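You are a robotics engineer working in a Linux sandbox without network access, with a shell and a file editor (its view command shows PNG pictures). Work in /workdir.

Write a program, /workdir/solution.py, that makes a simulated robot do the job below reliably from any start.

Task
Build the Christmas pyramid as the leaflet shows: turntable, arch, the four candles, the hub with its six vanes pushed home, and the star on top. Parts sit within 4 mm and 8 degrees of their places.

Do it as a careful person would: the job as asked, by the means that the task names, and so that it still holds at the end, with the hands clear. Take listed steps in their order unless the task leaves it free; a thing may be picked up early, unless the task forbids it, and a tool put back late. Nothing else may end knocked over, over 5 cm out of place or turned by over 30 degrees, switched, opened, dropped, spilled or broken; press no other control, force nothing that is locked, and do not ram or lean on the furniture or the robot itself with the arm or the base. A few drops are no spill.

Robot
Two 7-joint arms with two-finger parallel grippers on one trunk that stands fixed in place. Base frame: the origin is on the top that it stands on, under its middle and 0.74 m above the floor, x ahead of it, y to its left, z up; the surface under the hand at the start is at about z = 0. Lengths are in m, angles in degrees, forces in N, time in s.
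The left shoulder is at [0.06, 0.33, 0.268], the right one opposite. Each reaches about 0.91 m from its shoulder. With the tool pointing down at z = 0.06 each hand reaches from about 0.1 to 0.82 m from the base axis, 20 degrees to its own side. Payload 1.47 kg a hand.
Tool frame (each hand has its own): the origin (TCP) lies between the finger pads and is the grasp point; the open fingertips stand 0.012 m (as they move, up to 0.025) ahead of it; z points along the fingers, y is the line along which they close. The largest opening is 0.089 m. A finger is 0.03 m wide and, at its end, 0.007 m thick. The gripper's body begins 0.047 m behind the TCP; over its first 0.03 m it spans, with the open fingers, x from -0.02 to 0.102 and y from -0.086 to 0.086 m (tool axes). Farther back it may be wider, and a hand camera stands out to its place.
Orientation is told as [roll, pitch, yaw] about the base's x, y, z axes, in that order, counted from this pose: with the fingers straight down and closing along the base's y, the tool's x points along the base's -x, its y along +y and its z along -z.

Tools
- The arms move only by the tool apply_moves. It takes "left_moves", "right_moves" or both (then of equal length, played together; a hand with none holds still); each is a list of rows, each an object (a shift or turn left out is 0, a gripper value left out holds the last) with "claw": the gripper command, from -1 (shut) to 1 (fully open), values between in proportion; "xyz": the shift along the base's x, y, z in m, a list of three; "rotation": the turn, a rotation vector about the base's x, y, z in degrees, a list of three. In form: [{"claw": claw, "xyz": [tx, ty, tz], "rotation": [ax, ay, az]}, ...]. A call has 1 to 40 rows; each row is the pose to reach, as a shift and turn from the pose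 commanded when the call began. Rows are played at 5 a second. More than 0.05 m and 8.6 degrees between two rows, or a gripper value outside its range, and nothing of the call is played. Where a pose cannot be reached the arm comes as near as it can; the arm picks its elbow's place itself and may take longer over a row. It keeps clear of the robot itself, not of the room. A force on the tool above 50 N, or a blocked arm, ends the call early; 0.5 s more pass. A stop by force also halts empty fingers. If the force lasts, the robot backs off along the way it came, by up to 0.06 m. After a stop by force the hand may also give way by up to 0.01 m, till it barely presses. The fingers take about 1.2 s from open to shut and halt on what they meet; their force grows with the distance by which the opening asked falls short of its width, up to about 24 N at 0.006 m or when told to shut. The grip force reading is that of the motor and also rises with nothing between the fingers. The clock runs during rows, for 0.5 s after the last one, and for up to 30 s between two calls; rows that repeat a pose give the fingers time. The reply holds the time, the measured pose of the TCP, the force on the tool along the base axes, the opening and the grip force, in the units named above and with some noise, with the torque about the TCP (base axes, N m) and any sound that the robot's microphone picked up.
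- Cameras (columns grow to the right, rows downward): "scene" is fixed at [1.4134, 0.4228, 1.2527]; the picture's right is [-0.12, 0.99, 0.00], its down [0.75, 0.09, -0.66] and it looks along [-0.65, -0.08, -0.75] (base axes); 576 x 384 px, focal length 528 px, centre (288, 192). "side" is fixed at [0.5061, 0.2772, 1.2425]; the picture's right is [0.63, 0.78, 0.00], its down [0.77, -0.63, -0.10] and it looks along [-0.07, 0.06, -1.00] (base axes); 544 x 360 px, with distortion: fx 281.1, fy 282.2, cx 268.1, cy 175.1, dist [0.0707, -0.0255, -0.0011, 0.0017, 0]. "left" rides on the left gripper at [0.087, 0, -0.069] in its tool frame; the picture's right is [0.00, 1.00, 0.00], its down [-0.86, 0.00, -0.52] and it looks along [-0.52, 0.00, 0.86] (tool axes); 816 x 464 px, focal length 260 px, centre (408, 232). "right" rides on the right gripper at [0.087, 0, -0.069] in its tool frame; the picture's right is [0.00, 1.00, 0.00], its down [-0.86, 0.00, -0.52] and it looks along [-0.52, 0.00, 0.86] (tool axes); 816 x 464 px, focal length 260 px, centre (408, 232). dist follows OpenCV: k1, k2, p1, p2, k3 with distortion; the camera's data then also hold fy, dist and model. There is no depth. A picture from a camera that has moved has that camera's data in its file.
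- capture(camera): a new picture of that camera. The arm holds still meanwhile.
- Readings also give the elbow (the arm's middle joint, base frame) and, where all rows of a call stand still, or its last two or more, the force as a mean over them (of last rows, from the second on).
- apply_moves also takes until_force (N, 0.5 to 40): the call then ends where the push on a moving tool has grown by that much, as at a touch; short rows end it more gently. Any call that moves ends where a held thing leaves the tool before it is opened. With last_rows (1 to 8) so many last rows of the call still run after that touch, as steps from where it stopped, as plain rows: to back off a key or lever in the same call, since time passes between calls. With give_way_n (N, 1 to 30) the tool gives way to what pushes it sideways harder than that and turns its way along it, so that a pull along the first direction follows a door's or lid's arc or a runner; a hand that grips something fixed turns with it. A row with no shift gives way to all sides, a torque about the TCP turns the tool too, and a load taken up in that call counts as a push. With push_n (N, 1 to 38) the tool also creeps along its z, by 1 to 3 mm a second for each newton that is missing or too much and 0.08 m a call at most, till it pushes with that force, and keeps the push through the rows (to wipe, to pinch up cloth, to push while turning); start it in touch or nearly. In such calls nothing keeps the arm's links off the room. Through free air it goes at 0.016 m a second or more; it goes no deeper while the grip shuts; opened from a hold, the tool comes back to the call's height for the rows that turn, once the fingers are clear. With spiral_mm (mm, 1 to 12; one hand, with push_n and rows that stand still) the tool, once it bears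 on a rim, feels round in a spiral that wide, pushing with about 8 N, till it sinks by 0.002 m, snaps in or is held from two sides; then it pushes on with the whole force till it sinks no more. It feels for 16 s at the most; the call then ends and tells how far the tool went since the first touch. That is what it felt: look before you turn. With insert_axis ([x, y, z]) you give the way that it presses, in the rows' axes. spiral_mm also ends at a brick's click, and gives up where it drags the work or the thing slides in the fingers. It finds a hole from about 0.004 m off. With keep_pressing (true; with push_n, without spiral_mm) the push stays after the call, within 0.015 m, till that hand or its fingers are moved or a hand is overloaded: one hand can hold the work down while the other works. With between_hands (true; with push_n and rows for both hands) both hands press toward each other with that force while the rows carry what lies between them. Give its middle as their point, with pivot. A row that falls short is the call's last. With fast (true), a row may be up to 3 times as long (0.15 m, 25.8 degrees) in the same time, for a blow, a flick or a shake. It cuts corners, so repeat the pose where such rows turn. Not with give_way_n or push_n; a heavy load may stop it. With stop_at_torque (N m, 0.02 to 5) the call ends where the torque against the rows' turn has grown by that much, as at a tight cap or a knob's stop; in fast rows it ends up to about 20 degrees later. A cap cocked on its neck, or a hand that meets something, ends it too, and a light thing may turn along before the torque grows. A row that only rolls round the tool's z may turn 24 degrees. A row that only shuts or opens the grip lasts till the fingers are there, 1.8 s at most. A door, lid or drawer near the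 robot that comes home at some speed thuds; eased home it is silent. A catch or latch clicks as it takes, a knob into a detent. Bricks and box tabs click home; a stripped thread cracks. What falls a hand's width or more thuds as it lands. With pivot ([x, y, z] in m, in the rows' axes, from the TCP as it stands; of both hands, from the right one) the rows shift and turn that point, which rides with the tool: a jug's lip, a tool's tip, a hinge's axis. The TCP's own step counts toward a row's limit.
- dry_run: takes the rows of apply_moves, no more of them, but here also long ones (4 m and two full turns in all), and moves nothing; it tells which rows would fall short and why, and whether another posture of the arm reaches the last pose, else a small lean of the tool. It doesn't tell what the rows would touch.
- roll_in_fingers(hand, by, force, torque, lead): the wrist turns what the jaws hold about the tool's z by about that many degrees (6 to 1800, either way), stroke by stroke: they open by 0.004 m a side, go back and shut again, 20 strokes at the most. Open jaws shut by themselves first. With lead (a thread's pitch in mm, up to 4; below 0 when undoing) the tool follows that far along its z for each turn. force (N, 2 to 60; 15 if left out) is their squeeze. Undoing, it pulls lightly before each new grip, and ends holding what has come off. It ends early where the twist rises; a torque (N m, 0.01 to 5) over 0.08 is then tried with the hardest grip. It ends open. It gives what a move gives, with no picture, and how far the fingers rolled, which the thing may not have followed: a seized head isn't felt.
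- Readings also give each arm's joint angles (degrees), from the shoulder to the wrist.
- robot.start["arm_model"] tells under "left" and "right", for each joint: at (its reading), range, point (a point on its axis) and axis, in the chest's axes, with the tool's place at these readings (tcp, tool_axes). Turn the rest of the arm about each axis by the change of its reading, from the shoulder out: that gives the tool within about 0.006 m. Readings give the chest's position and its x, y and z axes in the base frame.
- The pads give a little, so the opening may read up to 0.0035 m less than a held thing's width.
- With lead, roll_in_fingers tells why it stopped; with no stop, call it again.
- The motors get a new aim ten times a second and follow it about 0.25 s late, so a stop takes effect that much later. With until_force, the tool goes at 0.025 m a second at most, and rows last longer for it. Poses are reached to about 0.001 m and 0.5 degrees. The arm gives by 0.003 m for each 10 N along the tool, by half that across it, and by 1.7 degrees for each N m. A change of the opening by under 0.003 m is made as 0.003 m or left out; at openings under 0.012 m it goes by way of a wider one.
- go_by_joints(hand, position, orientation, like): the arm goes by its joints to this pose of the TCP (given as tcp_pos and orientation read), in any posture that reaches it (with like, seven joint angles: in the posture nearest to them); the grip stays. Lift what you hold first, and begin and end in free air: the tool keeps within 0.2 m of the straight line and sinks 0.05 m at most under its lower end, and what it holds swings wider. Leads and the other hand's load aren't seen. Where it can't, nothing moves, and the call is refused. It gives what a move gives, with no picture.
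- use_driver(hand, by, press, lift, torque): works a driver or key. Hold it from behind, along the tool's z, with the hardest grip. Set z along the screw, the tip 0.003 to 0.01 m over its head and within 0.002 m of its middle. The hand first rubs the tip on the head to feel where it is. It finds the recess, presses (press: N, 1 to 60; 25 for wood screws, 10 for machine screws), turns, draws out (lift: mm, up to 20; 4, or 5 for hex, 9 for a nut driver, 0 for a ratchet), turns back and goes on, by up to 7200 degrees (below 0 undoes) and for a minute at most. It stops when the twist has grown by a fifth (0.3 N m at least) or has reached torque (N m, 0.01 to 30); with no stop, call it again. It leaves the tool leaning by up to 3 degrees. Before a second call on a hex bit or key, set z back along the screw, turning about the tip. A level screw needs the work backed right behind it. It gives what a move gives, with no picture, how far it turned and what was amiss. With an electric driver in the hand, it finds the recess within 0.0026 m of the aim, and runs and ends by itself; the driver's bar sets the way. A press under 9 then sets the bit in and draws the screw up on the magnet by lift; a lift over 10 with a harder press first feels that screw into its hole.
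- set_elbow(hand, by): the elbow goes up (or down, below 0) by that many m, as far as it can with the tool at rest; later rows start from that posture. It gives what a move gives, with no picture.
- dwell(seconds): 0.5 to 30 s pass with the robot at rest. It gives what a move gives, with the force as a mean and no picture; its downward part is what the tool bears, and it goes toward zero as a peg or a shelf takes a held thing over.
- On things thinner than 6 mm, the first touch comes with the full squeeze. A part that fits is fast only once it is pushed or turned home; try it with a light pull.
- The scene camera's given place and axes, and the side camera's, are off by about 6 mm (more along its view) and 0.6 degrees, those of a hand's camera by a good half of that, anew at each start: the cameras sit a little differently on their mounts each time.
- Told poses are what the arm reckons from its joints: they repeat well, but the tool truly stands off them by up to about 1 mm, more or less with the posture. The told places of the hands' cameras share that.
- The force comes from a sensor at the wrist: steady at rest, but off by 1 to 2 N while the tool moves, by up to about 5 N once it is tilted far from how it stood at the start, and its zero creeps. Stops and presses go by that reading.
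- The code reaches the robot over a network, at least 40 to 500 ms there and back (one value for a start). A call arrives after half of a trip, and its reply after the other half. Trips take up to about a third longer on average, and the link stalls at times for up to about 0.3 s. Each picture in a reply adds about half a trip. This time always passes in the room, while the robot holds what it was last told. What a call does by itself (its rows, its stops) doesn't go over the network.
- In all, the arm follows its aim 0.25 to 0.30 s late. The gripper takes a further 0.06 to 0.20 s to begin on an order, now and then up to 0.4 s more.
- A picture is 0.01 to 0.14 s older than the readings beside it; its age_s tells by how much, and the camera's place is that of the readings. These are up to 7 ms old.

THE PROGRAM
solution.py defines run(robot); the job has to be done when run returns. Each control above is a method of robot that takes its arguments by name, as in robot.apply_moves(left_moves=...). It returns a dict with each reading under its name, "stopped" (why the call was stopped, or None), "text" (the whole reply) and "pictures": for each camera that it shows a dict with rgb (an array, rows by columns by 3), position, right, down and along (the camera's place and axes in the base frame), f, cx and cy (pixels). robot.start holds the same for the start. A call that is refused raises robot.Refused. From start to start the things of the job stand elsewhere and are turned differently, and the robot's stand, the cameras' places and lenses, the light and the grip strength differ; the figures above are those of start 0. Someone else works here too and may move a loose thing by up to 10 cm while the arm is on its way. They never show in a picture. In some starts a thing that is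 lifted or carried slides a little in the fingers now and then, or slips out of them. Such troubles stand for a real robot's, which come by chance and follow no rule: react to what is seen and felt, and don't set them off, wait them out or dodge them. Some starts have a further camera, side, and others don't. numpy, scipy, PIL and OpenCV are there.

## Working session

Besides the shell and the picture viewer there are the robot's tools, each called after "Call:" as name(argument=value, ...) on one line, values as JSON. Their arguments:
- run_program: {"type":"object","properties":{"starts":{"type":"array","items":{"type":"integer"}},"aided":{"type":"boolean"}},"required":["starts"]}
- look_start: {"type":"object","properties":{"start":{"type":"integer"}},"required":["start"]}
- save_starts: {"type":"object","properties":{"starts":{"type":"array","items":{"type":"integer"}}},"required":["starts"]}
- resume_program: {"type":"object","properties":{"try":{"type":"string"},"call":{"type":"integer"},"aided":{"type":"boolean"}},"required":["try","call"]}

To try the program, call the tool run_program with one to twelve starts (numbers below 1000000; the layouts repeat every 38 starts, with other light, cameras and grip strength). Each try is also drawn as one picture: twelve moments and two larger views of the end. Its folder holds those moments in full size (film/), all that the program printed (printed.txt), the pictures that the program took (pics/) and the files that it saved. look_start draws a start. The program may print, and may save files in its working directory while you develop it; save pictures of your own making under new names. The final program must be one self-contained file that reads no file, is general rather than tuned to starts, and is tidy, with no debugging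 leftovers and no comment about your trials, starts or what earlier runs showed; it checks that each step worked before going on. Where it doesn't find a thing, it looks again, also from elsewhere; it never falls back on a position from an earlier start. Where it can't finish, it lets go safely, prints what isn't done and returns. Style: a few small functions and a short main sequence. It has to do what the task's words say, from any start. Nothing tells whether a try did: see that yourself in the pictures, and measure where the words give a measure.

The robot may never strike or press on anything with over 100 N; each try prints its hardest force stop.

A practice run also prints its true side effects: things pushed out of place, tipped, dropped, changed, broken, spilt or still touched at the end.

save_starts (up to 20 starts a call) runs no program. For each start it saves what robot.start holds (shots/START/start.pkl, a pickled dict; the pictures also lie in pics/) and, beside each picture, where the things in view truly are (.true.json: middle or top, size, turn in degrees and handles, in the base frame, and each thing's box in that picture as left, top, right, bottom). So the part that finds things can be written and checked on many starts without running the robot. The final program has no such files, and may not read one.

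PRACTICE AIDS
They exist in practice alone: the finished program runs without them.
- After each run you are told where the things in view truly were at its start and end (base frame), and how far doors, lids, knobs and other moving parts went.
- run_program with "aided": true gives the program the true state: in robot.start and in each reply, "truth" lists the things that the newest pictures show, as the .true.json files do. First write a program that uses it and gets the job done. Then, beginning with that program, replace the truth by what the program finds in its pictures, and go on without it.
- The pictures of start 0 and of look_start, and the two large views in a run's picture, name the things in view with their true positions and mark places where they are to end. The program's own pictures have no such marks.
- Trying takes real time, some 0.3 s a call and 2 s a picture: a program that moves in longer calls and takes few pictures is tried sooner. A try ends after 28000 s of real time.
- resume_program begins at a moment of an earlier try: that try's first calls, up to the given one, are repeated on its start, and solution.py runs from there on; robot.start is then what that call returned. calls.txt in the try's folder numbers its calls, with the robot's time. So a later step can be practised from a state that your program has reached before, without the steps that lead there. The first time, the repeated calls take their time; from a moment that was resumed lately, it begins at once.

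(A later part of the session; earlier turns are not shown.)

```bash
cd /workdir; cat src/3*.py
```

```text
# ---------------------------------------------------------------- sight

DOWN = turn(y=180)
CAMERA = shift(86.8, 0, -69.8) @ turn(y=-31.13) @ turn(z=90)
TABLE_HUE = (-0.28, 0, -0.23)


def looking(target, distance, heading, dip):
    """The tool pose whose camera sees the target from that distance, heading and dip."""
    camera = shift(*target) @ turn(z=heading) @ turn(y=90 + dip) @ turn(z=90) @ shift(z=-distance)
    return camera @ inv(CAMERA)


class View:
    """One picture of a hand camera, and the parts of the robot that stood in its way."""

    def __init__(self, picture, mount=CAMERA, gains=1, robot_parts=()):
        told = pose_of_axes(np.multiply(picture["position"], 1000), [picture[k] for k in ("right", "down", "along")])
        self.picture, self.tool, self.mount = picture, told @ inv(CAMERA), mount
        self.camera = Frame(self.tool @ mount)
        self.robot_parts = [Frame(part.pose, shape=part.shape) for part in robot_parts]
        self.f, self.centre = picture["f"], np.array([picture["cx"], picture["cy"]]) - 0.5
        self.rgb = np.float32(np.asarray(picture["rgb"]) / 255 * gains).clip(0, 1)
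        self.size = np.array(self.rgb.shape[1::-1])
        self.lab = cv2.cvtColor(self.rgb, cv2.COLOR_RGB2Lab)
        slope = cv2.Sobel(self.lab, -1, 1, 0) / 8 + 1j * cv2.Sobel(self.lab, -1, 0, 1) / 8
        grain = (slope ** 2).sum(2)
        grain /= np.abs(grain) + 6
        self.set_grain(np.dstack([grain.real, grain.imag]).astype(np.float32))

    def set_grain(self, grain):
        """The grain is the direction of the edge at each pixel, as a vector at twice its angle."""
        self.grain, self.soft_grain = grain, cv2.GaussianBlur(grain, (0, 0), 1.2)

    def project(self, points):
        local = apply(inv(self.camera.pose), points)
        return self.f * local[..., :2] / np.maximum(local[..., 2:], 1) + self.centre


def sample(image, pixels):
    pixels = np.asarray(pixels, np.float32).clip(-9, 9999)
    return cv2.remap(image, pixels[..., 0], pixels[..., 1], cv2.INTER_LINEAR)


def pixels_and_normals(view, T, points, directions):
    pixels = view.project(apply(T, points))
    return pixels, unit(view.project(apply(T, points + directions)) - pixels)[..., ::-1] * (1, -1)


def outline(view, thing, scene):
    """Points on the thing's visible edges, in its own frame, and the edges' normals in the picture."""
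    T, eye = thing.pose, view.camera.pose[:3, 3]
    points, directions = thing.shape.contour(apply(inv(T), [eye])[0], lambda p: view.project(apply(T, p)), 2.5)
    pixels, normals = pixels_and_normals(view, T, points, directions)
    seen = ((pixels > 4) & (pixels < view.size - 5)).all(1)
    for other in [*scene, *view.robot_parts]:
        seen[seen] = other is thing or ~other.hides(eye, apply(T, points[seen]))
    return points[seen], normals[seen]


def outlines(views, things, scene):
    found = [(view, thing, *outline(view, thing, scene)) for view in views for thing in things]
    return [item for item in found if len(item[2]) > 3]


def agreement(grain, pixels, normals):
    """How clearly the picture has an edge of the expected direction at each pixel, from -1 to 1."""
    x, y, found = normals[..., 0], normals[..., 1], sample(grain, pixels)
    return found[..., 0] * (x * x - y * y) + found[..., 1] * 2 * x * y


def evidence(views, things, scene):
    """The agreement of the pictures with each visible point of the things' outlines."""
    return np.hstack([0, *(agreement(view.grain, view.project(apply(thing.pose, points))[None], normals)[0]
                           for view, thing, points, normals in outlines(views, things, scene))])


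def support(views, things, scene):
    """How well the pictures bear out the things' poses; small if too little of them is in view."""
    scores = evidence(views, things, scene)
    return scores.sum() / max(25, len(scores))


def scan(views, things, scene, frame, spans, step=1.5):
    """Moves the frame to the best of a grid of poses: spans gives x, y, z and the turns about them."""
    edges = outlines(views, things, scene)
    if not edges:
        return 0
    T = frame.pose
    lever = max(norm(apply(inv(T) @ thing.pose, points), axis=1).mean() for _, thing, points, _ in edges)
    steps = [step] * 3 + [np.degrees(step / lever)] * 3
    grid = np.array(list(itertools.product(*(np.linspace(-s, s, 2 * int(np.ceil(s / d)) + 1)
                                             for s, d in zip(spans, steps)))))
    moves = np.tile(np.eye(4), (len(grid), 1, 1))
    moves[:, :3, :3], moves[:, :3, 3] = Rotation.from_rotvec(grid[:, 3:], degrees=True).as_matrix(), grid[:, :3]
    score = 0
    for view, thing, points, normals in edges:
        every = 1 + len(points) // 120
        moved = T @ (inv(moves) if frame is view.camera else moves) @ inv(T) @ thing.pose
        pixels = view.project(apply(moved, points[::every]))
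        score = score + every * agreement(view.soft_grain, pixels, normals[::every]).sum(1)
    frame.local = frame.local @ moves[np.argmax(score)]
    return score.max() / max(25, sum(len(edge[2]) for edge in edges))


def nearest_edges(view, pixels, normals, reach):
    """The distance along each normal to the picture's nearest clear edge, and a weight for it."""
    steps = np.arange(-reach - 1.5, reach + 1.51, 0.5)
    lines = pixels[:, None] + steps[:, None] * normals[:, None]
    profile = sum(sample(view.lab, lines + k * normals[:, None, ::-1] * (1, -1)) for k in (-1, 0, 1)) / 3
    slope = norm(profile[:, 4:] + profile[:, 3:-1] - profile[:, 1:-3] - profile[:, :-4], axis=2) / 3
    before, peak, after, steps = slope[:, :-2], slope[:, 1:-1], slope[:, 2:], steps[3:-3]
    merit = ((peak >= before) & (peak > after)) * np.sqrt(peak) * np.exp(-(steps / reach) ** 2)
    best = np.arange(len(pixels)), merit.argmax(1)
    offset = steps[best[1]] + (before - after)[best] / 4 / np.minimum((before - 2 * peak + after)[best], -1e-6)
    return offset, (merit[best] > 0) * np.clip((peak[best] - 1) / 4, 0, 1)


def edge_equations(view, thing, points, normals, frames, reach):
    """How the frames' shifts and turns move each outline point across its edge, and how far off it is."""
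    world, camera = apply(thing.pose, points), view.camera.pose
    local = apply(inv(camera), world)
    slope = np.c_[normals, -(normals * local[:, :2]).sum(1) / local[:, 2]] * view.f / local[:, 2:] @ camera[:3, :3].T
    columns = []
    for frame in frames:
        T, sign = frame.pose, thing.rides_on(frame) - view.camera.rides_on(frame)
        columns += [sign * slope @ T[:3, :3], sign * np.radians(np.cross(world - T[:3, 3], slope)) @ T[:3, :3]]
    return np.hstack(columns), *nearest_edges(view, view.project(world), normals, reach)


def fit(views, things, scene, freedom, reaches=(4, 3, 2, 1.5, 1.5)):
    """Fits the things' outlines to the pictures. freedom: {frame: spread of its six coordinates}."""
    spread, total = np.concatenate(list(freedom.values())), 0
    for i, reach in enumerate(reaches):
        if i % 2 == 0:
            edges = outlines(views, things, scene)
        if not edges:
            return
        J, offset, weight = map(np.concatenate, zip(*(edge_equations(*edge, freedom, reach) for edge in edges)))
        J, step = J * spread, np.zeros(len(spread))
        for _ in range(5):
            w = weight / (1 + ((J @ step - offset) / (0.3 * reach)) ** 2)
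            step = np.linalg.solve(J.T * w @ J + np.eye(len(spread)), J.T @ (w * offset) - total)
        total = total + step
        for frame, move in zip(freedom, (step * spread).reshape(-1, 6)):
            frame.local = frame.local @ pose(move[:3], move[3:])


def levels(rgb):
    return np.log(cv2.GaussianBlur(rgb, (0, 0), 0.7) + 0.05).transpose(2, 0, 1)


def white_balance(views):
    """The gains that give the table top, the greenest large area in the views, its proper hue."""
    r, g, b = np.hstack([levels(view.rgb) for view in views])
    table = r - g < np.percentile(r - g, 10)
    return np.exp([hue - np.median((level - g)[table]) for hue, level in zip(TABLE_HUE, (r, g, b))])


def tint(rgb, colour):
    """How surely each pixel has the colour, from 0 to 1."""
    r, g, b = levels(rgb)
    red = r - g - np.maximum(g - b, 0) - 0.2
    lead = {"red": red, "wood": np.min([r - b - 0.25, r - g + 0.06, -red], 0),
            "white": np.min([0.25 - np.abs(r - b), r - g + 0.1, g + 1.4], 0),
            "green": np.minimum(g - r - 0.08, g - b), "fir": np.minimum(g - r - 0.2, g - (r + b) / 2 - 0.35)}[colour]
    return np.clip(lead / 0.08 + 0.5, 0, 1)


def paint_tops(image, scene, project, highest=np.inf):
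    """Paints the scene's solids into the image, each as the height of its top."""
    solids = [apply(thing.pose, solid.reshape(-1, 3)) for thing in scene for solid in thing.shape.solids]
    for corners in sorted(solids, key=lambda corners: corners[:, 2].max()):
        if 0 < corners[:, 2].max() < highest:
            hull = cv2.convexHull(project(corners).clip(-9999, 9999).astype(np.int32))
            cv2.fillConvexPoly(image, hull, corners[:, 2].max())
    return image


def tops_in(view, scene):
    tops = paint_tops(np.full(view.rgb.shape[:2], -9, np.float32), scene + view.robot_parts, view.project)
    return cv2.dilate(tops, np.ones((3, 3)))


def colour_share(views, scene, colour, places):
    """The share of the views that show the colour at each place, leaving out what the scene may hide."""
    total = 0
    for view in views:
        tops, tinted = tops_in(view, scene), tint(view.rgb, colour)
        total = total + np.array([sample(np.dstack([tinted, 0 * tinted + 1]) * (tops < layer[0, 0, 2] - 1)[..., None],
                                         view.project(layer)) for layer in places])
    return total[..., 0] / (total[..., 1] + 0.7)


def layers(xs, ys, heights):
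    return np.stack(np.meshgrid(heights, xs, ys, indexing="ij"), -1)[..., [1, 2, 0]]


def table_outline(views):
    """The corners of the green table top."""
    places = layers(np.arange(-100, 1000, 8), np.arange(-600, 1100, 8), [0])
    green = colour_share(views, [], "green", places)[0] > 0.5
    return cv2.convexHull(places[0, binary_opening(green, iterations=2), :2].astype(np.float32))[:, 0]


def inset(table, places):
    """How far each place lies inside the table's outline."""
    inward = unit(np.roll(table, -1, 0) - table)[:, ::-1] * (-1, 1)
    return (np.asarray(places)[..., :2] @ inward.T - (table * inward).sum(1)).min(-1)


def guesses(views, scene, table, shape, rest):
    """Likely places on the table for a shape that rests so: where its colour fills it and ends beside it."""
    period, colours = LOOKS[shape]
    step, heights = np.clip(shape.radius / 30, 2, 6), np.add(list(colours), rest[2, 3])
    places = layers(*(np.arange(c.min() - shape.radius, c.max() + shape.radius, step) for c in table.T), heights)
    across = step * np.arange(-(shape.radius // step) - 5, shape.radius // step + 6)
    probes = layers(across, across, heights)
    share = np.float32([colour_share(views, scene, colour, [layer])[0] for colour, layer in zip(colours.values(), places)])
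    stride = int(np.ceil(np.radians(period / 12) * shape.radius / step / 3))
    yaws, scores = np.arange(0, period, period / 12 / stride), []
    for yaw in yaws:
        gap = shape.distance(apply(inv(turn(z=yaw) @ rest), probes.reshape(-1, 3))).reshape(probes.shape[:3]) / step
        inside, beside = (m / m.sum((1, 2), keepdims=True).clip(1) for m in (gap < 0.3, (gap > 1.5) & (gap < 4.5)))
        scores.append(np.mean([cv2.filter2D(layer, -1, kernel, borderType=cv2.BORDER_CONSTANT)
                               for layer, kernel in zip(share, inside - beside)], 0))
    scores = np.array(scores)
    best = scores.max(0) * (inset(table, places[0]) > -shape.radius ** 2 / 500)
    peaks = np.argwhere((best == maximum_filter(best, 9)) & (best > max(0.1, 0.7 * best.max())))
    return [shift(*places[0, i, j, :2]) @ turn(z=yaws[k])
            for i, j in sorted(peaks, key=lambda peak: -best[tuple(peak)])[:4]
            for k in range(scores[:, i, j].argmax() % stride, len(yaws), stride) if scores[k, i, j] > 0.85 * best[i, j]]



LOW = 50  # a fallen part may lie on what is lower than this
TILTS = np.array([turn(x, y) for x, y in sorted(itertools.product(range(-32, 33, 8), repeat=2), key=norm)[:57]])


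def unexplained(view, scene):
    """The view without the edges that the scene accounts for."""
    known = (tops_in(view, scene) > LOW).astype(np.uint8)
    for _, thing, points, _ in outlines([view], scene, scene):
        for pixel in view.project(apply(thing.pose, points)).round().astype(int):
            cv2.circle(known, pixel, 2, 1, -1)
    view = copy.copy(view)
    view.set_grain(view.grain * (known == 0)[..., None])
    return view


def sunk(shape, rest, places, relief):
    """The pose in which the shape settles at each place, tilted by what lies beneath it."""
    points, turns = apply(rest, shape.points), TILTS @ rest
    order = points[:, 2].argsort()
    underside = order[one_per_cell(points[order, :2], 9)]
    ground = relief(places[:, None] + points[underside, :2])
    clearance = -apply(turns, shape.points[underside])[..., 2]
    weight = apply(turns, [FALLS[shape].weight])[:, 0, 2] + 0.02 * norm(turn_of(TILTS), axis=1)
    tilt, uneven = np.zeros(len(places), int), np.ptp(ground, axis=1) > 0
    tilt[uneven] = np.argmin([(ground[uneven] + c).max(1) + w for c, w in zip(clearance, weight)], 0)
    poses = turns[tilt]
    poses[:, :3, 3] += np.c_[places, (ground + clearance[tilt]).max(1)]
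    return poses


def hints(view, scene, colour):
    """How far each pixel speaks for a fallen part of that colour, from -1 to 1; 0 where one would be hidden."""
    alike = [thing for thing in scene if (thing.shape in (CANDLE, HUB)) == (colour == "red")]
    weight = np.where(tops_in(view, alike) > 0, 1.25, 2)
    return np.float32((tops_in(view, scene) <= LOW) * (weight * tint(view.rgb, colour) - 1))


def fallen_guesses(views, scene, table, shape):
    """Likely poses of a part that has fallen: those in which its colour and its edges show best."""
    fall, step, corner = FALLS[shape], np.clip(shape.radius / 16, 2.5, 4), table.min(0) - 200
    heights = paint_tops(np.zeros((2000, 2000), np.float32), scene, lambda points: points[:, :2] - corner, LOW)
    images = [hints(view, scene, fall.colour) for view in views]
    votes = lambda points: sum(sample(image, view.project(points)) for image, view in zip(images, views))
    grid = layers(*(np.arange(c.min(), c.max(), step) for c in table.T), (4, 16, 28, 44, 64))
    tally = (np.max([votes(layer) for layer in grid], 0) * (inset(table, grid[0]) > 20)).ravel()
    likeliest = np.argsort(-tally)[:min((tally > 0.4).sum(), 20000 // len(fall.rests))]
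    places, found = grid[0].reshape(-1, 3)[likeliest, :2], []
    for rest in fall.rests if len(places) else ():
        edges = shape.contour(500 * rest[2, :3], lambda points: apply(rest, points)[:, :2], shape.radius / 8)
        for yaw in range(0, 360, 5):
            anchored = turn(z=yaw) @ rest @ inv(shift(*fall.points[0]))
            poses = sunk(shape, anchored, places, lambda points: sample(heights, points - corner))
            colour = votes(apply(poses, fall.points)).mean(1)
            if len(poses := poses[colour > 0.3]):
                score = 0.2 * colour[colour > 0.3] + sum(
                    agreement(view.soft_grain, *pixels_and_normals(view, poses, *edges)).mean(1) for view in views)
                found += [(score[i], poses[i]) for i in score.argsort()[-5:]]
    poses = np.array([T for _, T in sorted(found, key=lambda item: -item[0])]).reshape(-1, 4, 4)
    return list(poses[np.sort(one_per_cell(np.c_[poses[:, :3, 3], 30 * poses[:, :3, 2]], 16))[:12]])
```

```bash
cd /workdir; cat src/4*.py
```

```text
# ---------------------------------------------------------------- arms

OPEN = 89
HOME = np.array([0, -30, 0, 118, 0, 92, 0])

# Balls (link, x, y, z, radius) that cover an arm as it stands straight up from its shoulder.
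ARM = np.array([
    (0, 0, 45, 0, 58), (1, 0, -65, 0, 58), (1, 0, -55, 90, 55), (1, 0, 0, 160, 54), (2, 0, 0, 235, 50),
    (2, 52, -5, 293, 54), (3, 52, 70, 293, 50), (3, 15, 75, 340, 48), (3, -22, 75, 385, 50), (3, -25, 5, 395, 48),
    (3, -25, 0, 450, 46), (4, -25, 0, 505, 46), (4, -25, 52, 570, 42), (4, -25, 64, 635, 44), (5, -25, -10, 635, 46),
    (5, -101, 0, 635, 46), (5, -101, 0, 700, 46)])
SHOULDER = 3  # so many of the balls are the shoulder
ELBOW_ROOM = 20  # the robot itself keeps about this much more round an arm's links


class Linkage:
    """The kinematics of one arm, for many postures at a time."""

    def __init__(self, start, name):
        model = start["arm_model"][name]
        chest = pose_of_axes(np.multiply(start["chest position"], 1000), start["chest axes"])
        self.zero, (self.low, self.high) = np.array(model["at"]), np.array(model["range"], float).T
        self.low[1], self.low[3], self.high[5] = -100, 27, 166  # short of lying back, stretching and folding right up
        self.points = apply(chest, np.multiply(model["point"], 1000))
        self.axes = unit(np.array(model["axis"]) @ chest[:3, :3].T)
        self.tool = chest @ pose_of_axes(np.multiply(model["tcp"], 1000), model["tool_axes"])
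        self.screws = np.zeros((7, 4, 4))
        self.screws[:, :3, :3] = np.cross(np.eye(3), self.axes[:, None])
        self.screws[:, :3, 3] = np.cross(self.points, self.axes)
        self.balls = apply(inv(self.links(np.zeros(7))[0, ARM[:, 0]]), self.points[0] + ARM[:, None, 1:4])

    def links(self, postures):
        """How each posture moves each link."""
        angle = np.radians(np.atleast_2d(postures) - self.zero)[..., None, None]
        T = np.eye(4) + np.sin(angle) * self.screws + (1 - np.cos(angle)) * (self.screws @ self.screws)
        for i in range(1, 7):
            T[:, i] = T[:, i - 1] @ T[:, i]
        return T

    def forward(self, postures):
        return self.links(postures)[:, 6] @ self.tool

    def inverse(self, goal, postures):
        """Postures near the given ones for the tool pose, and which of them reach it."""
        postures, barred = np.array(postures, float, ndmin=2), False
        for _ in range(30):
            links = self.links(postures)
            tool, joints = links[:, 6] @ self.tool, apply(links, self.points[:, None])[:, :, 0]
            axes = (links[..., :3, :3] @ self.axes[..., None])[..., 0]
            error = np.c_[(goal - tool)[:, :3, 3] / 300, np.radians(turn_of(goal @ inv(tool)))]
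            reached = norm(error, axis=1) < 1e-3
            if reached.all():
                break
            J = np.dstack([np.cross(axes, tool[:, None, :3, 3] - joints) / 300, axes]) * np.where(barred, 0.1, 1)
            step = np.degrees(J @ np.linalg.solve(J.mT @ J + 1e-3 * np.eye(6), error[..., None]))[..., 0]
            wanted = postures + step / np.maximum(1, np.abs(step).max(1, keepdims=True) / 30)
            postures = wanted.clip(self.low + 6, self.high - 6)
            barred = (postures != wanted)[..., None]
        return postures, reached

    def seeds(self, goal):
        """Postures from which the inverse finds the different ways to reach the goal."""
        bearing = bearing_of(goal[:3, 3] - self.points[0]) * self.axes[0, 2]
        return np.array([(bearing - swing, 0, swing, 100, roll, 80, wrist)
                         for swing in (-60, 0, 60) for roll in (-80, 0, 80) for wrist in (-120, 0, 120)])

    def strain(self, postures):
        """A cost for twisted postures, a straight arm and joints near their limits."""
        room = np.minimum(postures - self.low, self.high - postures)
        return 0.5 * np.abs(postures[:, 2]) + 0.2 * np.abs(postures[:, 4]) + 3 * np.maximum(25 - room, 0).sum(1)


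def tip_ahead(width):
    """How far the fingertips stand ahead of the TCP at this opening."""
    return np.sqrt(55 ** 2 - (width / 2 - 8.9) ** 2) - 30.1


def fingers_shape(width):
    tip = tip_ahead(width)
    pad = mirrored([(15.3, tip - 37), (15.3, tip - 1.4), (13.9, tip)])
    shape = Shape([*(plate(pad, 6.8, (width / 2 + 3.9) * i) for i in SIDES),
                   *(box(18, 5.6, tip - 37, tip - 10, 0, (width / 2 + 10.1) * i) for i in SIDES)])
    shape.sharp[:] = False
    return shape


def gripper_shape(width):
    """The knuckles and the housing, a little oversized."""
    tip = tip_ahead(width)
    knuckles = [[oblong(36, 20, tip - 24, 0, (width / 2 + 10) * i), oblong(36, 50, -60, 0, (width / 4 + 35) * i)]
                for i in SIDES]
    return Shape([*knuckles, [oblong(58, 102, -47), oblong(76, 102, -70), oblong(76, 102, -200)]])


def gripper_balls(width):
    """Balls (x, y, z, radius) that cover the gripper and its camera."""
    tip, half = tip_ahead(width), width / 2
    side = [*((x, half + 3.5, tip - 5, 5) for x in (-10.5, 0, 10.5)),
            *((x, half + 4.5, tip - z, 7) for x in (-8, 8) for z in (16, 29)), (0, half + 9, tip - 19, 9),
            (0, half + 9, tip - 38, 15), (0, half / 2 + 30, -38, 19), (0, half / 2 + 36, -60, 24),
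            (0, 22, -75, 31), (0, 16, -100, 38), (0, 10, -130, 40)]
    middle = [(-38, 0, -100, 22), (-38, 0, -125, 22), (86, 0, -70, 24), (74, 0, -105, 14), (56, 0, -132, 16)]
    return np.array(middle + [(x, y * i, z, r) for x, y, z, r in side for i in SIDES])


def crowding(gaps):
    """A cost for the gaps between a posture's balls and their surroundings."""
    return (np.maximum(25 - gaps, 0) ** 2 / 50 + 100 * np.maximum(3 - gaps, 0)).sum(-1)


class Hand:
    """One arm with its gripper and camera."""

    def __init__(self, cell, name, parking):
        self.cell, self.name, self.linkage = cell, name, Linkage(cell.robot.start, name)
        self.parked = np.r_[parking, HOME[1:]]
        self.mount, self.gains, self.opening, self.shunned = CAMERA, 1, OPEN, []
        self.held = self.origin = self.anchored = None
        self.tool = Frame()
        self.grip, self.fingers, self.housing = (Frame(parent=self.tool) for _ in range(3))
        self.read(cell.robot.start)

    def read(self, reply):
        reading = lambda key: np.array(reply[f"{self.name}_{key}"])
        orientation = Rotation.from_euler("xyz", reading("orientation"), degrees=True).as_rotvec(degrees=True)
        self.tool.local = pose(reading("tcp_pos") * 1000, orientation) @ DOWN
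        self.posture, self.width = reading("joint angles"), np.clip(reading("width") * 1000, 0, OPEN)
        self.load = -reading("force")[2]
        self.fingers.shape, self.housing.shape = fingers_shape(self.width - 2), gripper_shape(self.width)
        return reply

    @property
    def other(self):
        return next(hand for hand in self.cell.hands if hand is not self)

    @property
    def waiting(self):
        """The posture in which this arm waits while the other one works."""
        return self.posture if self.anchored else self.parked

    def look(self):
        picture = self.cell.robot.capture(camera=self.name)["pictures"][self.name]
        grippers = [part for hand in self.cell.hands for part in (hand.fingers, hand.housing)]
        view = View(picture, self.mount, self.gains, grippers)
        self.tool.local = view.tool
        return view

    def calibrate(self, views):
        """Finds the camera's colour cast, and how it sits, from the open fingers: they stay dark in all views."""
        view = View({**views[0].picture, "rgb": np.max([view.picture["rgb"] for view in views], 0)})
        fingers = [Frame(view.tool, shape=fingers_shape(self.width))]
        scan([view], fingers, [], view.camera, (12, 12, 24, 0, 0, 0), 1.2)
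        fit([view], fingers, [], {view.camera: (5, 5, 5, 0.15, 0.15, 0.15)}, (2, 1.5, 1.5))
        self.mount, self.gains = inv(view.tool) @ view.camera.pose, white_balance(views)
        return [View(view.picture, self.mount, self.gains, view.robot_parts) for view in views]

    def balls(self, postures, width=None):
        """Centres and radii of balls that cover the arm, the gripper and what it holds."""
        links = self.linkage.links(postures)
        carried = gripper_balls(self.width if width is None else width)
        if self.held and width is None:
            points = apply(inv(self.tool.pose) @ self.held.pose, self.held.shape.points)
            points = points[one_per_cell(points, 12)]
            carried = np.vstack([carried, np.c_[points, np.full(len(points), 4)]])
        arm = apply(links[:, ARM[:, 0]], self.linkage.balls)[:, :, 0]
        return np.hstack([arm, apply(links[:, 6] @ self.linkage.tool, carried[:, :3])]), np.r_[ARM[:, 4], carried[:, 3]]

    def gaps(self, postures, width=None, beside=None):
        """The distance from each ball of each posture to the nearest thing, the room or the other arm."""
        centres, radii = self.balls(postures, width)
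        others, other_radii = self.other.balls(self.other.posture if beside is None else beside)
        wider = lambda radii: radii + ELBOW_ROOM * (np.arange(len(radii)) < len(ARM))
        points = centres[:, SHOULDER:].reshape(-1, 3)
        to_arm = np.min([(cdist(points, each) - wider(other_radii)).min(1) for each in others], 0)
        return np.minimum(self.cell.distance(points, self.tool).reshape(len(centres), -1) - radii[SHOULDER:],
                          to_arm.reshape(len(centres), -1) - wider(radii)[SHOULDER:])

    def plan(self, poses, margin=0, **options):
        """The cost and the posture in which to begin a straight run through the poses."""
        postures, reached = self.linkage.inverse(poses[0], [self.posture, *self.linkage.seeds(poses[0])])
        if not reached.any():
            return np.inf, None
        first = postures = postures[reached]
        cost = 0.1 * np.abs(first - self.posture).max(1) + 60 * (poses[0][2, 0] < -0.5)
        cost += sum(200 * (np.abs(first - posture)[:, :6].max(1) < 12) for posture in self.shunned)
        for goal in poses:
            postures, reached = self.linkage.inverse(goal, postures)
            gaps = self.gaps(postures, **options)
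            cost += np.where(reached & (gaps.min(1) > margin), crowding(gaps) + self.linkage.strain(postures), np.inf) / len(poses)
        return cost.min(), first[cost.argmin()]

    def leg_cost(self, start, end):
        """A cost for the straight way in joint space; it is barred if it comes too near anything."""
        postures = np.linspace(start, end, 3 + int(np.abs(end - start).max() / 3))
        gaps, tool = self.gaps(postures), self.linkage.forward(postures)[:, :3, 3]
        centres, radii = self.balls(postures)
        low = (centres[..., 2] - radii < self.cell.unknown_height)[1:, SHOULDER:]
        blind = (norm(np.diff(centres[:, SHOULDER:, :2], axis=0), axis=2) * low).max(1).sum()
        sag = min(tool[0, 2], tool[-1, 2]) - tool[:, 2].min()
        swing = norm(tool - np.linspace(tool[0], tool[-1], len(tool)), axis=1).max()
        barred = (gaps < np.minimum(gaps[0], gaps[-1]).clip(None, 4) - 2).any() or sag > 40 or swing > 170
        return np.inf if barred else 3 * crowding(gaps - 5).sum() + 30 * blind

    def route(self, goal, refused):
        """Postures that lead from the present one to the goal, over the top of the things, if any do."""
        stops = [self.posture, goal]
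        for posture in stops[:2]:
            tool = self.linkage.forward(posture)[0]
            for raised in (shift(z=70) @ tool, shift(z=150) @ tool, shift(z=260) @ tool, tool @ shift(z=-70)):
                stops += [p for p, reached in zip(*self.linkage.inverse(raised, posture)) if reached]
        for share in (0, 0.5, 1):
            between = (1 - share) * self.posture + share * goal
            folded = np.r_[between[0] + between[2], HOME[1:6], between[6]]
            stops += [folded, (between + folded) / 2]
        detours = np.tile(stops, (3, 1)) + np.random.default_rng(0).normal(0, 20, (3 * len(stops), 7))
        detours = detours.clip(self.linkage.low + 10, self.linkage.high - 10)
        detours = detours[self.gaps(detours).min(1) > 25]
        stops, tolls = [*stops, *detours], [40] * len(stops) + [150] * len(detours)
        cost, checked = cdist(stops, stops, "chebyshev") + tolls, set()
        while True:
            total, previous = dijkstra(cost, indices=0, return_predecessors=True)
            if np.isinf(total[1]):
                return []
            path = [1]
            while path[0] != 0:
                path.insert(0, previous[path[0]])
            legs = set(zip(path, path[1:])) - checked
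            if not legs:
                return [stops[i] for i in path[1:]]
            for i, j in legs:
                barred = any(np.abs(np.r_[stops[i], stops[j]] - leg).max() < 8 for leg in refused)
                cost[i, j] += np.inf if barred else self.leg_cost(stops[i], stops[j])
            checked |= legs

    def travel(self, goal):
        """Goes by the joints to the posture, keeping clear of everything. If it can't, that posture is shunned."""
        refused = []
        while len(refused) < 5 and (postures := self.route(goal, refused)):
            try:
                for posture in postures:
                    tool = self.linkage.forward(posture)[0]
                    orientation = Rotation.from_matrix((tool @ DOWN)[:3, :3]).as_euler("xyz", degrees=True)
                    if self.command("go_by_joints", hand=self.name, position=list(tool[:3, 3] / 1000),
                                    orientation=list(orientation), like=list(posture)):
                        raise NoWay(f"the {self.name} arm was stopped on its way")
                return
            except self.cell.robot.Refused:
                refused.append(np.r_[self.posture, posture])
        self.shunned.append(goal)
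        raise NoWay(f"the {self.name} arm finds no way")

    def go(self, *poses, **options):
        """Travels to the first pose, in a posture that suits the others too."""
        cost, posture = self.plan(poses, **options)
        if np.isinf(cost):
            raise NoWay(f"the {self.name} hand can't get there")
        self.travel(posture)

    def park(self):
        """Folds the arm away over its own side of the table, unless it steadies the work."""
        if not self.anchored and np.abs(self.posture - self.parked)[:6].max() > 8:
            self.travel(np.r_[self.parked[:6], np.clip(self.posture[6], -120, 120)])

    def command(self, tool, **arguments):
        reply = getattr(self.cell.robot, tool)(**arguments)
        for hand in self.cell.hands:
            hand.read(reply)
        for hand in self.cell.hands:
            if hand.held and (hand.width < 1 or f"({hand.name} hand): the held thing left" in str(reply["stopped"])):
                part, hand.held, hand.anchored = hand.held, None, None
                raise Missing(part, "slipped out of the fingers")
        return reply["stopped"]

    def move(self, goal, step=5, force=5, pressing=False):
        """Brings the held part, or else the tool, straight to the goal, by so many mm a row.

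        It presses with that force all the way, or else stops on meeting it and tells so.
        Turns too small for the arm to follow are left out.
        """
        now = (self.held or self.tool).pose
        way, turning, pivot = (goal - now)[:3, 3], turn_of(goal @ inv(now)), (now - self.tool.pose)[:3, 3]
        turning *= norm(turning) > 0.8
        count = int(min(38, max(norm(way) / step, norm(turning) / 6))) + 1
        rows = [{"xyz": list(way * i / count / 1000), "rotation": list(turning * i / count)}
                for i in [*range(1, count + 1), count]]
        arguments = {f"{self.name}_moves": rows, "push_n" if pressing else "until_force": force}
        return self.command("apply_moves", pivot=list(pivot / 1000), **arguments)

    def jaws(self, width):
        if abs(width - self.width) > 1:
            self.command("apply_moves", **{f"{self.name}_moves": [{"claw": 2 * width / OPEN - 1}]})
```

```bash
cd /workdir; cat src/5*.py
```

```text
# ---------------------------------------------------------------- knowing where the things are

SURVEY = {"left": [(450, 400, -10), (480, 340, -100), (330, 250, -170), (470, 330, -260)],
          "right": [(400, 40, 100), (300, -80, 140), (320, -30, -160)]}
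TALLEST, NOWHERE = 270, -9999
SEEN = 0.3

# How far a fit may shift and turn a thing on the table, in its seat or in the fingers, and a camera.
FLAT, SLIDE = (3, 3, 0.1, 0.01, 0.01, 3), (2, 2, 0.7, 0.2, 0.2, 2)
PLAY, SLIP = (0.4, 0.4, 0.4, 1.5, 1.5, 2), (1, 0.15, 0.7, 0.5, 2, 0.8)
OWN_CAMERA, OTHER_CAMERA = (0.1, 0.1, 0.1, 0.05, 0.05, 0.05), (2, 2, 2, 0.3, 0.3, 0.3)


def settle(frame, candidates, score):
    """Gives the frame the best of the candidate poses; the score may also refine them."""
    scored = []
    for frame.local in candidates:
        scored.append((score(), len(scored), frame.local))
    frame.local = max(scored)[2]
    return max(scored)[0]


def flattened(spot):
    """Sets a spot flat on the table."""
    spot.local = shift(*spot.local[:2, 3]) @ turn(z=yaw_of(spot.local))
    return spot


def is_lost(thing):
    return thing.pose[2, 3] < NOWHERE / 2


def sits_home(part):
    return norm(part.local[:3, 3]) < 2.5 and tilt_of(part.local) < 6


class Cell:
    """The robot and the things around it. A thing's parent is its spot on the table, a socket or a grip."""

    def __init__(self, robot):
        loose = {shape: Frame(parent=Frame(shift(z=NOWHERE)), shape=shape) for shape in LOOKS}
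        self.homes, self.seats = (
            {shape: [Frame(place, loose[holder]) for place in places] for shape, (holder, places) in sockets.items()}
            for sockets in (HOMES, SEATS))
        housed = [Frame(parent=home, shape=shape) for shape, homes in self.homes.items() for home in homes]
        self.things, self.base = [Frame(shape=TRUNK), *loose.values(), *housed], loose[BASE]
        self.robot, self.attempts = robot, Counter()
        self.hands = self.left, self.right = Hand(self, "left", -35), Hand(self, "right", -10)

    def riders(self, frame):
        return [thing for thing in self.things if thing.rides_on(frame)]

    def carrier(self, part):
        return next((hand for hand in self.hands if hand.held is part), None)

    def open_to(self, part, sockets):
        """The socket that the part is halfway into, or else the empty ones."""
        return [s for s in sockets if part.rides_on(s)] or [s for s in sockets if not self.riders(s)]

    def to_do(self, shape):
        return [part for part in self.things if part.shape is shape and part.parent not in self.seats[shape]]

    @property
    def loose(self):
        """The things that stand on the table by themselves."""
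        return [thing for thing in self.things[1:] if len(thing.chain) == 2]

    @property
    def unknown_height(self):
        """The things that are lost may stand anywhere up to this height."""
        return min(TALLEST, max(is_lost(thing) * (2 * thing.shape.radius + LOW) for thing in self.things))

    def lose(self, thing):
        """Takes the thing out of the scene till it is found again, and notes only where to look first."""
        thing.parent, thing.local = Frame(shift(*thing.pose[:2, 3], NOWHERE)), np.eye(4)

    def distance(self, points, carrier=None):
        """Each point's distance from the table, the walls and all things but those that the carrier has."""
        gaps = np.minimum(points[:, 2], (points @ WALLS[:, :3].T + WALLS[:, 3]).min(1))
        for thing in self.things:
            if not thing.rides_on(carrier):
                local = apply(inv(thing.pose), points)
                near = norm(local - thing.shape.centre, axis=1) < thing.shape.radius + 90
                gaps[near] = np.minimum(gaps[near], thing.shape.distance(local[near]))
        return gaps

    def survey(self):
        """Looks over the table from above, calibrates the cameras and finds the things."""
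        views = []
        for hand in self.hands:
            views += hand.calibrate([hand.look(), *self.views_from((hand, *place) for place in SURVEY[hand.name])])
        self.table = table_outline(views)
        for thing in self.loose:
            self.search(thing, views, upright=True)

    def views_from(self, places):
        """Views from those of the places that can be reached high above all things."""
        for hand, x, y, yaw in places:
            with contextlib.suppress(NoWay):
                hand.other.park()
                hand.go(shift(x, y, TALLEST + 50) @ turn(z=yaw) @ DOWN, width=OPEN)
                hand.jaws(OPEN)
                yield hand.look()

    def views_around(self, thing):
        """Views of the thing's last known place from all sides, and then of the whole table."""
        site = thing.pose[:2, 3]
        hands = sorted((hand for hand in self.hands if not hand.held), key=lambda h: norm(h.linkage.points[0, :2] - site))
        yaws = lambda hand: bearing_of(site - hand.linkage.points[0, :2]) + np.arange(45, 360, 90)
        near = [(hand, *(site - 60 * turn(z=yaw)[:2, 0]), yaw) for hand in hands for yaw in yaws(hand)]
        far = [(hand, x, y, yaw + flip) for flip in (0, 180) for hand in hands for x, y, yaw in SURVEY[hand.name]]
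        return self.views_from(near + far)

    def standing(self, thing, views, scene):
        """Puts the thing, with all that it carries, where it may stand on the table."""
        group, shape, spot = self.riders(thing), thing.shape, Frame()
        step, period = np.clip(shape.radius / 30, 2, 6), LOOKS[shape][0]
        match = lambda: scan(views, group, self.things, spot, (2 * step, 2 * step, 0, 0, 0, period / 24), 0.75 * step)
        for thing.local in [shift(z=height) for height in ((0, 12) if shape in KINDS else (0,))]:
            thing.parent = spot = Frame()
            if places := guesses(views, scene, self.table, shape, thing.local):
                settle(spot, places, match)
                scan(views, group, self.things, spot, (shape.radius / 2, 0, 0, 0, 0, 0))
                fit(views, group, self.things, {spot: FLAT})
                turned = [spot.local @ turn(z=yaw) for yaw in range(0, 360, period)]
                settle(spot, turned, lambda: support(views, group, self.things))
                yield

    def lying(self, part, views, scene):
        """Puts the part in each place where it may have fallen: in a socket, or lying anywhere."""
        group, kind = self.riders(part), KINDS[part.shape]
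        spins = [shift(z=kind.depth / 2) @ turn(z=spin) for spin in range(0, 360, kind.seat_turn)]
        spans = 0, 0, kind.depth / 2, 0, 0, kind.seat_turn % 180 / 2
        for part.parent in self.open_to(part, self.homes.get(part.shape, []) + self.seats[part.shape]):
            settle(part, spins, lambda: scan(views, group, self.things, part, spans))
            scan(views, group, self.things, part, (0, 0, kind.depth, 6, 4, 0), 2)
            fit(views, group, self.things, {part: PLAY})
            if not sits_home(part):
                part.attach(Frame(parent=part.parent))
            yield
        for guess in fallen_guesses(views, scene, self.table, part.shape):
            part.parent = spot = Frame(shift(*apply(guess, [part.shape.centre])[0, :2]))
            part.local = inv(spot.pose) @ guess
            flat = any(np.allclose(guess[2, :3], rest[2, :3]) for rest in FALLS[part.shape].rests)
            scan(views, group, self.things, spot, (3, 3, 0, 0, 0, 5))
            scan(views, group, self.things, part, (0, 0, 0, 0, 0, 60 * (part.shape is TURNTABLE)))
            fit(views, group, self.things, {spot: FLAT if flat else (3, 3, 3, 4, 4, 4)})
            part.attach(Frame(shift(*spot.local[:2, 3])))
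            yield

    def align(self, views):
        """Makes the views agree with one another on the things that are known."""
        known = [thing for thing in self.loose if not is_lost(thing)]
        for view in views:
            view.camera.local = view.tool @ view.mount
        freedom = {**{view.camera: OTHER_CAMERA for view in views}, **{flattened(thing.parent): FLAT for thing in known}}
        fit(views, [rider for thing in known for rider in self.riders(thing)], self.things, freedom)

    def find(self, thing, views, upright):
        """Places a lost thing where the views show it best. Tells if they do."""
        self.align(views)
        scene, found = [other for other in self.things if not is_lost(other)], [(0, 0, thing.parent, thing.local)]
        placings = self.standing(thing, views, scene) if thing.shape in LOOKS else ()
        needed = SEEN
        if thing.shape in FALLS and not upright:
            views, needed = [unexplained(view, scene) for view in views], SEEN + 0.6 / len(views)
            placings = itertools.chain(placings, self.lying(thing, views, scene))
        for _ in placings:
            scores = evidence(views, self.riders(thing), self.things)
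            print('      maybe', apply(thing.pose, [thing.shape.centre])[0], round(tilt_of(thing.pose)), len(scores), round(scores.mean(), 2)) if not upright and scores.mean() > .15 else 0  # DEV
            found.append((scores.sum() - needed * max(len(scores), 40), len(found), thing.parent, thing.local))
        merit, _, thing.parent, thing.local = max(found)
        print('find', NAMES[thing.shape], thing.pose[:3, 3], round(yaw_of(thing.pose), 1), round(merit), len(views))  # DEV
        if not upright: report(self, views, [thing])  # DEV
        return merit > 0

    def search(self, thing, views=(), upright=False):
        """Finds a lost thing in the views, or in more of them from elsewhere. Returns the views."""
        views, more = list(views), self.views_around(thing)
        while not (views and self.find(thing, views, upright)):
            if not (fresh := list(itertools.islice(more, 4))):
                raise Hopeless(f"the {NAMES[thing.shape]} is not to be seen")
            views += fresh
        return views

    def watch(self, hand, goal):
        """Brings the other hand's camera to the side of the held part, clear of its way to the goal."""
        foot, other = hand.held.pose[:3, 3], hand.other
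        beside = [hand.posture, hand.linkage.inverse(goal, hand.posture)[0][0]]
        options = []
        for heading, dip in itertools.product(yaw_of(hand.tool.pose @ turn(z=90)) + np.arange(0, 360, 30), (20, 40)):
            tool = looking(foot, 290, heading, dip)
            eye = (tool @ CAMERA)[:3, 3]
            hidden = any(thing.hides(eye, foot[None]) for thing in self.things if thing is not hand.held)
            cost, posture = other.plan([tool], beside=beside)
            askew = abs(unit(foot - eye) @ np.cross(hand.tool.pose[:3, 1], UP))
            options.append((cost + 150 * hidden + 150 * askew + dip, len(options), posture))
        for cost, _, posture in sorted(options)[:3]:
            print('   watch', round(min(cost, 9999)), _)  # DEV
            with contextlib.suppress(NoWay):
                return np.isinf(cost) or other.travel(posture)

    def track(self, views, things, freedom, searches):
        """Fits the things to the views; each of the searches, {frame: spans}, is kept if it fits better."""
        fit(views, things, self.things, freedom)
        for frame, spans in searches.items():
            moved = [thing for thing in things if thing.rides_on(frame)]
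            before, kept = evidence(views, moved, self.things).sum(), [each.local for each in freedom]
            scan(views, moved, self.things, frame, spans)
            fit(views, things, self.things, freedom)
            if evidence(views, moved, self.things).sum() < 1.08 * before + 4:
                for each, local in zip(freedom, kept):
                    each.local = local

    def check(self, hands, thing, also=(), freedom=(), searches=()):
        """Looks at a thing and at what it stands on, and corrects their poses. Returns the views."""
        views = [hand.look() for hand in hands]
        *carried, root = thing.stack
        spot, on_table = root.parent, root in self.loose
        if on_table:
            flattened(spot)
        freedom = {spot: SLIDE if on_table else OTHER_CAMERA[:3] + PLAY[3:], **dict.fromkeys(carried, PLAY),
                   **dict(zip((view.camera for view in views), (OWN_CAMERA, OTHER_CAMERA))), **dict(freedom)}
        things = list(dict.fromkeys([*thing.stack, *self.riders(thing), *also]))
        self.track(views, things, freedom, {spot: (6, 6, 0, 0, 0, 4), **dict(searches)})
        report(self, views, [*thing.stack, *also])  # DEV
        for each in (root, thing):
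            if support(views, [each], self.things) < 0.7 * SEEN:
                raise Missing(each)
        return views

    def glance(self, views, things):
        """Notices if one of the things, though in plain view, is not there."""
        for thing in things:
            if len(evidence(views, [thing], self.things)) > 80:
                kept = thing.local
                scan(views, [thing], self.things, thing, (4, 4, 0, 0, 0, 0))
                shown, thing.local = support(views, [thing], self.things), kept
                print('      glance', NAMES[thing.shape], round(shown, 2)) if shown < .4 else 0  # DEV
                if shown < SEEN / 2:
                    raise Missing(thing)
```

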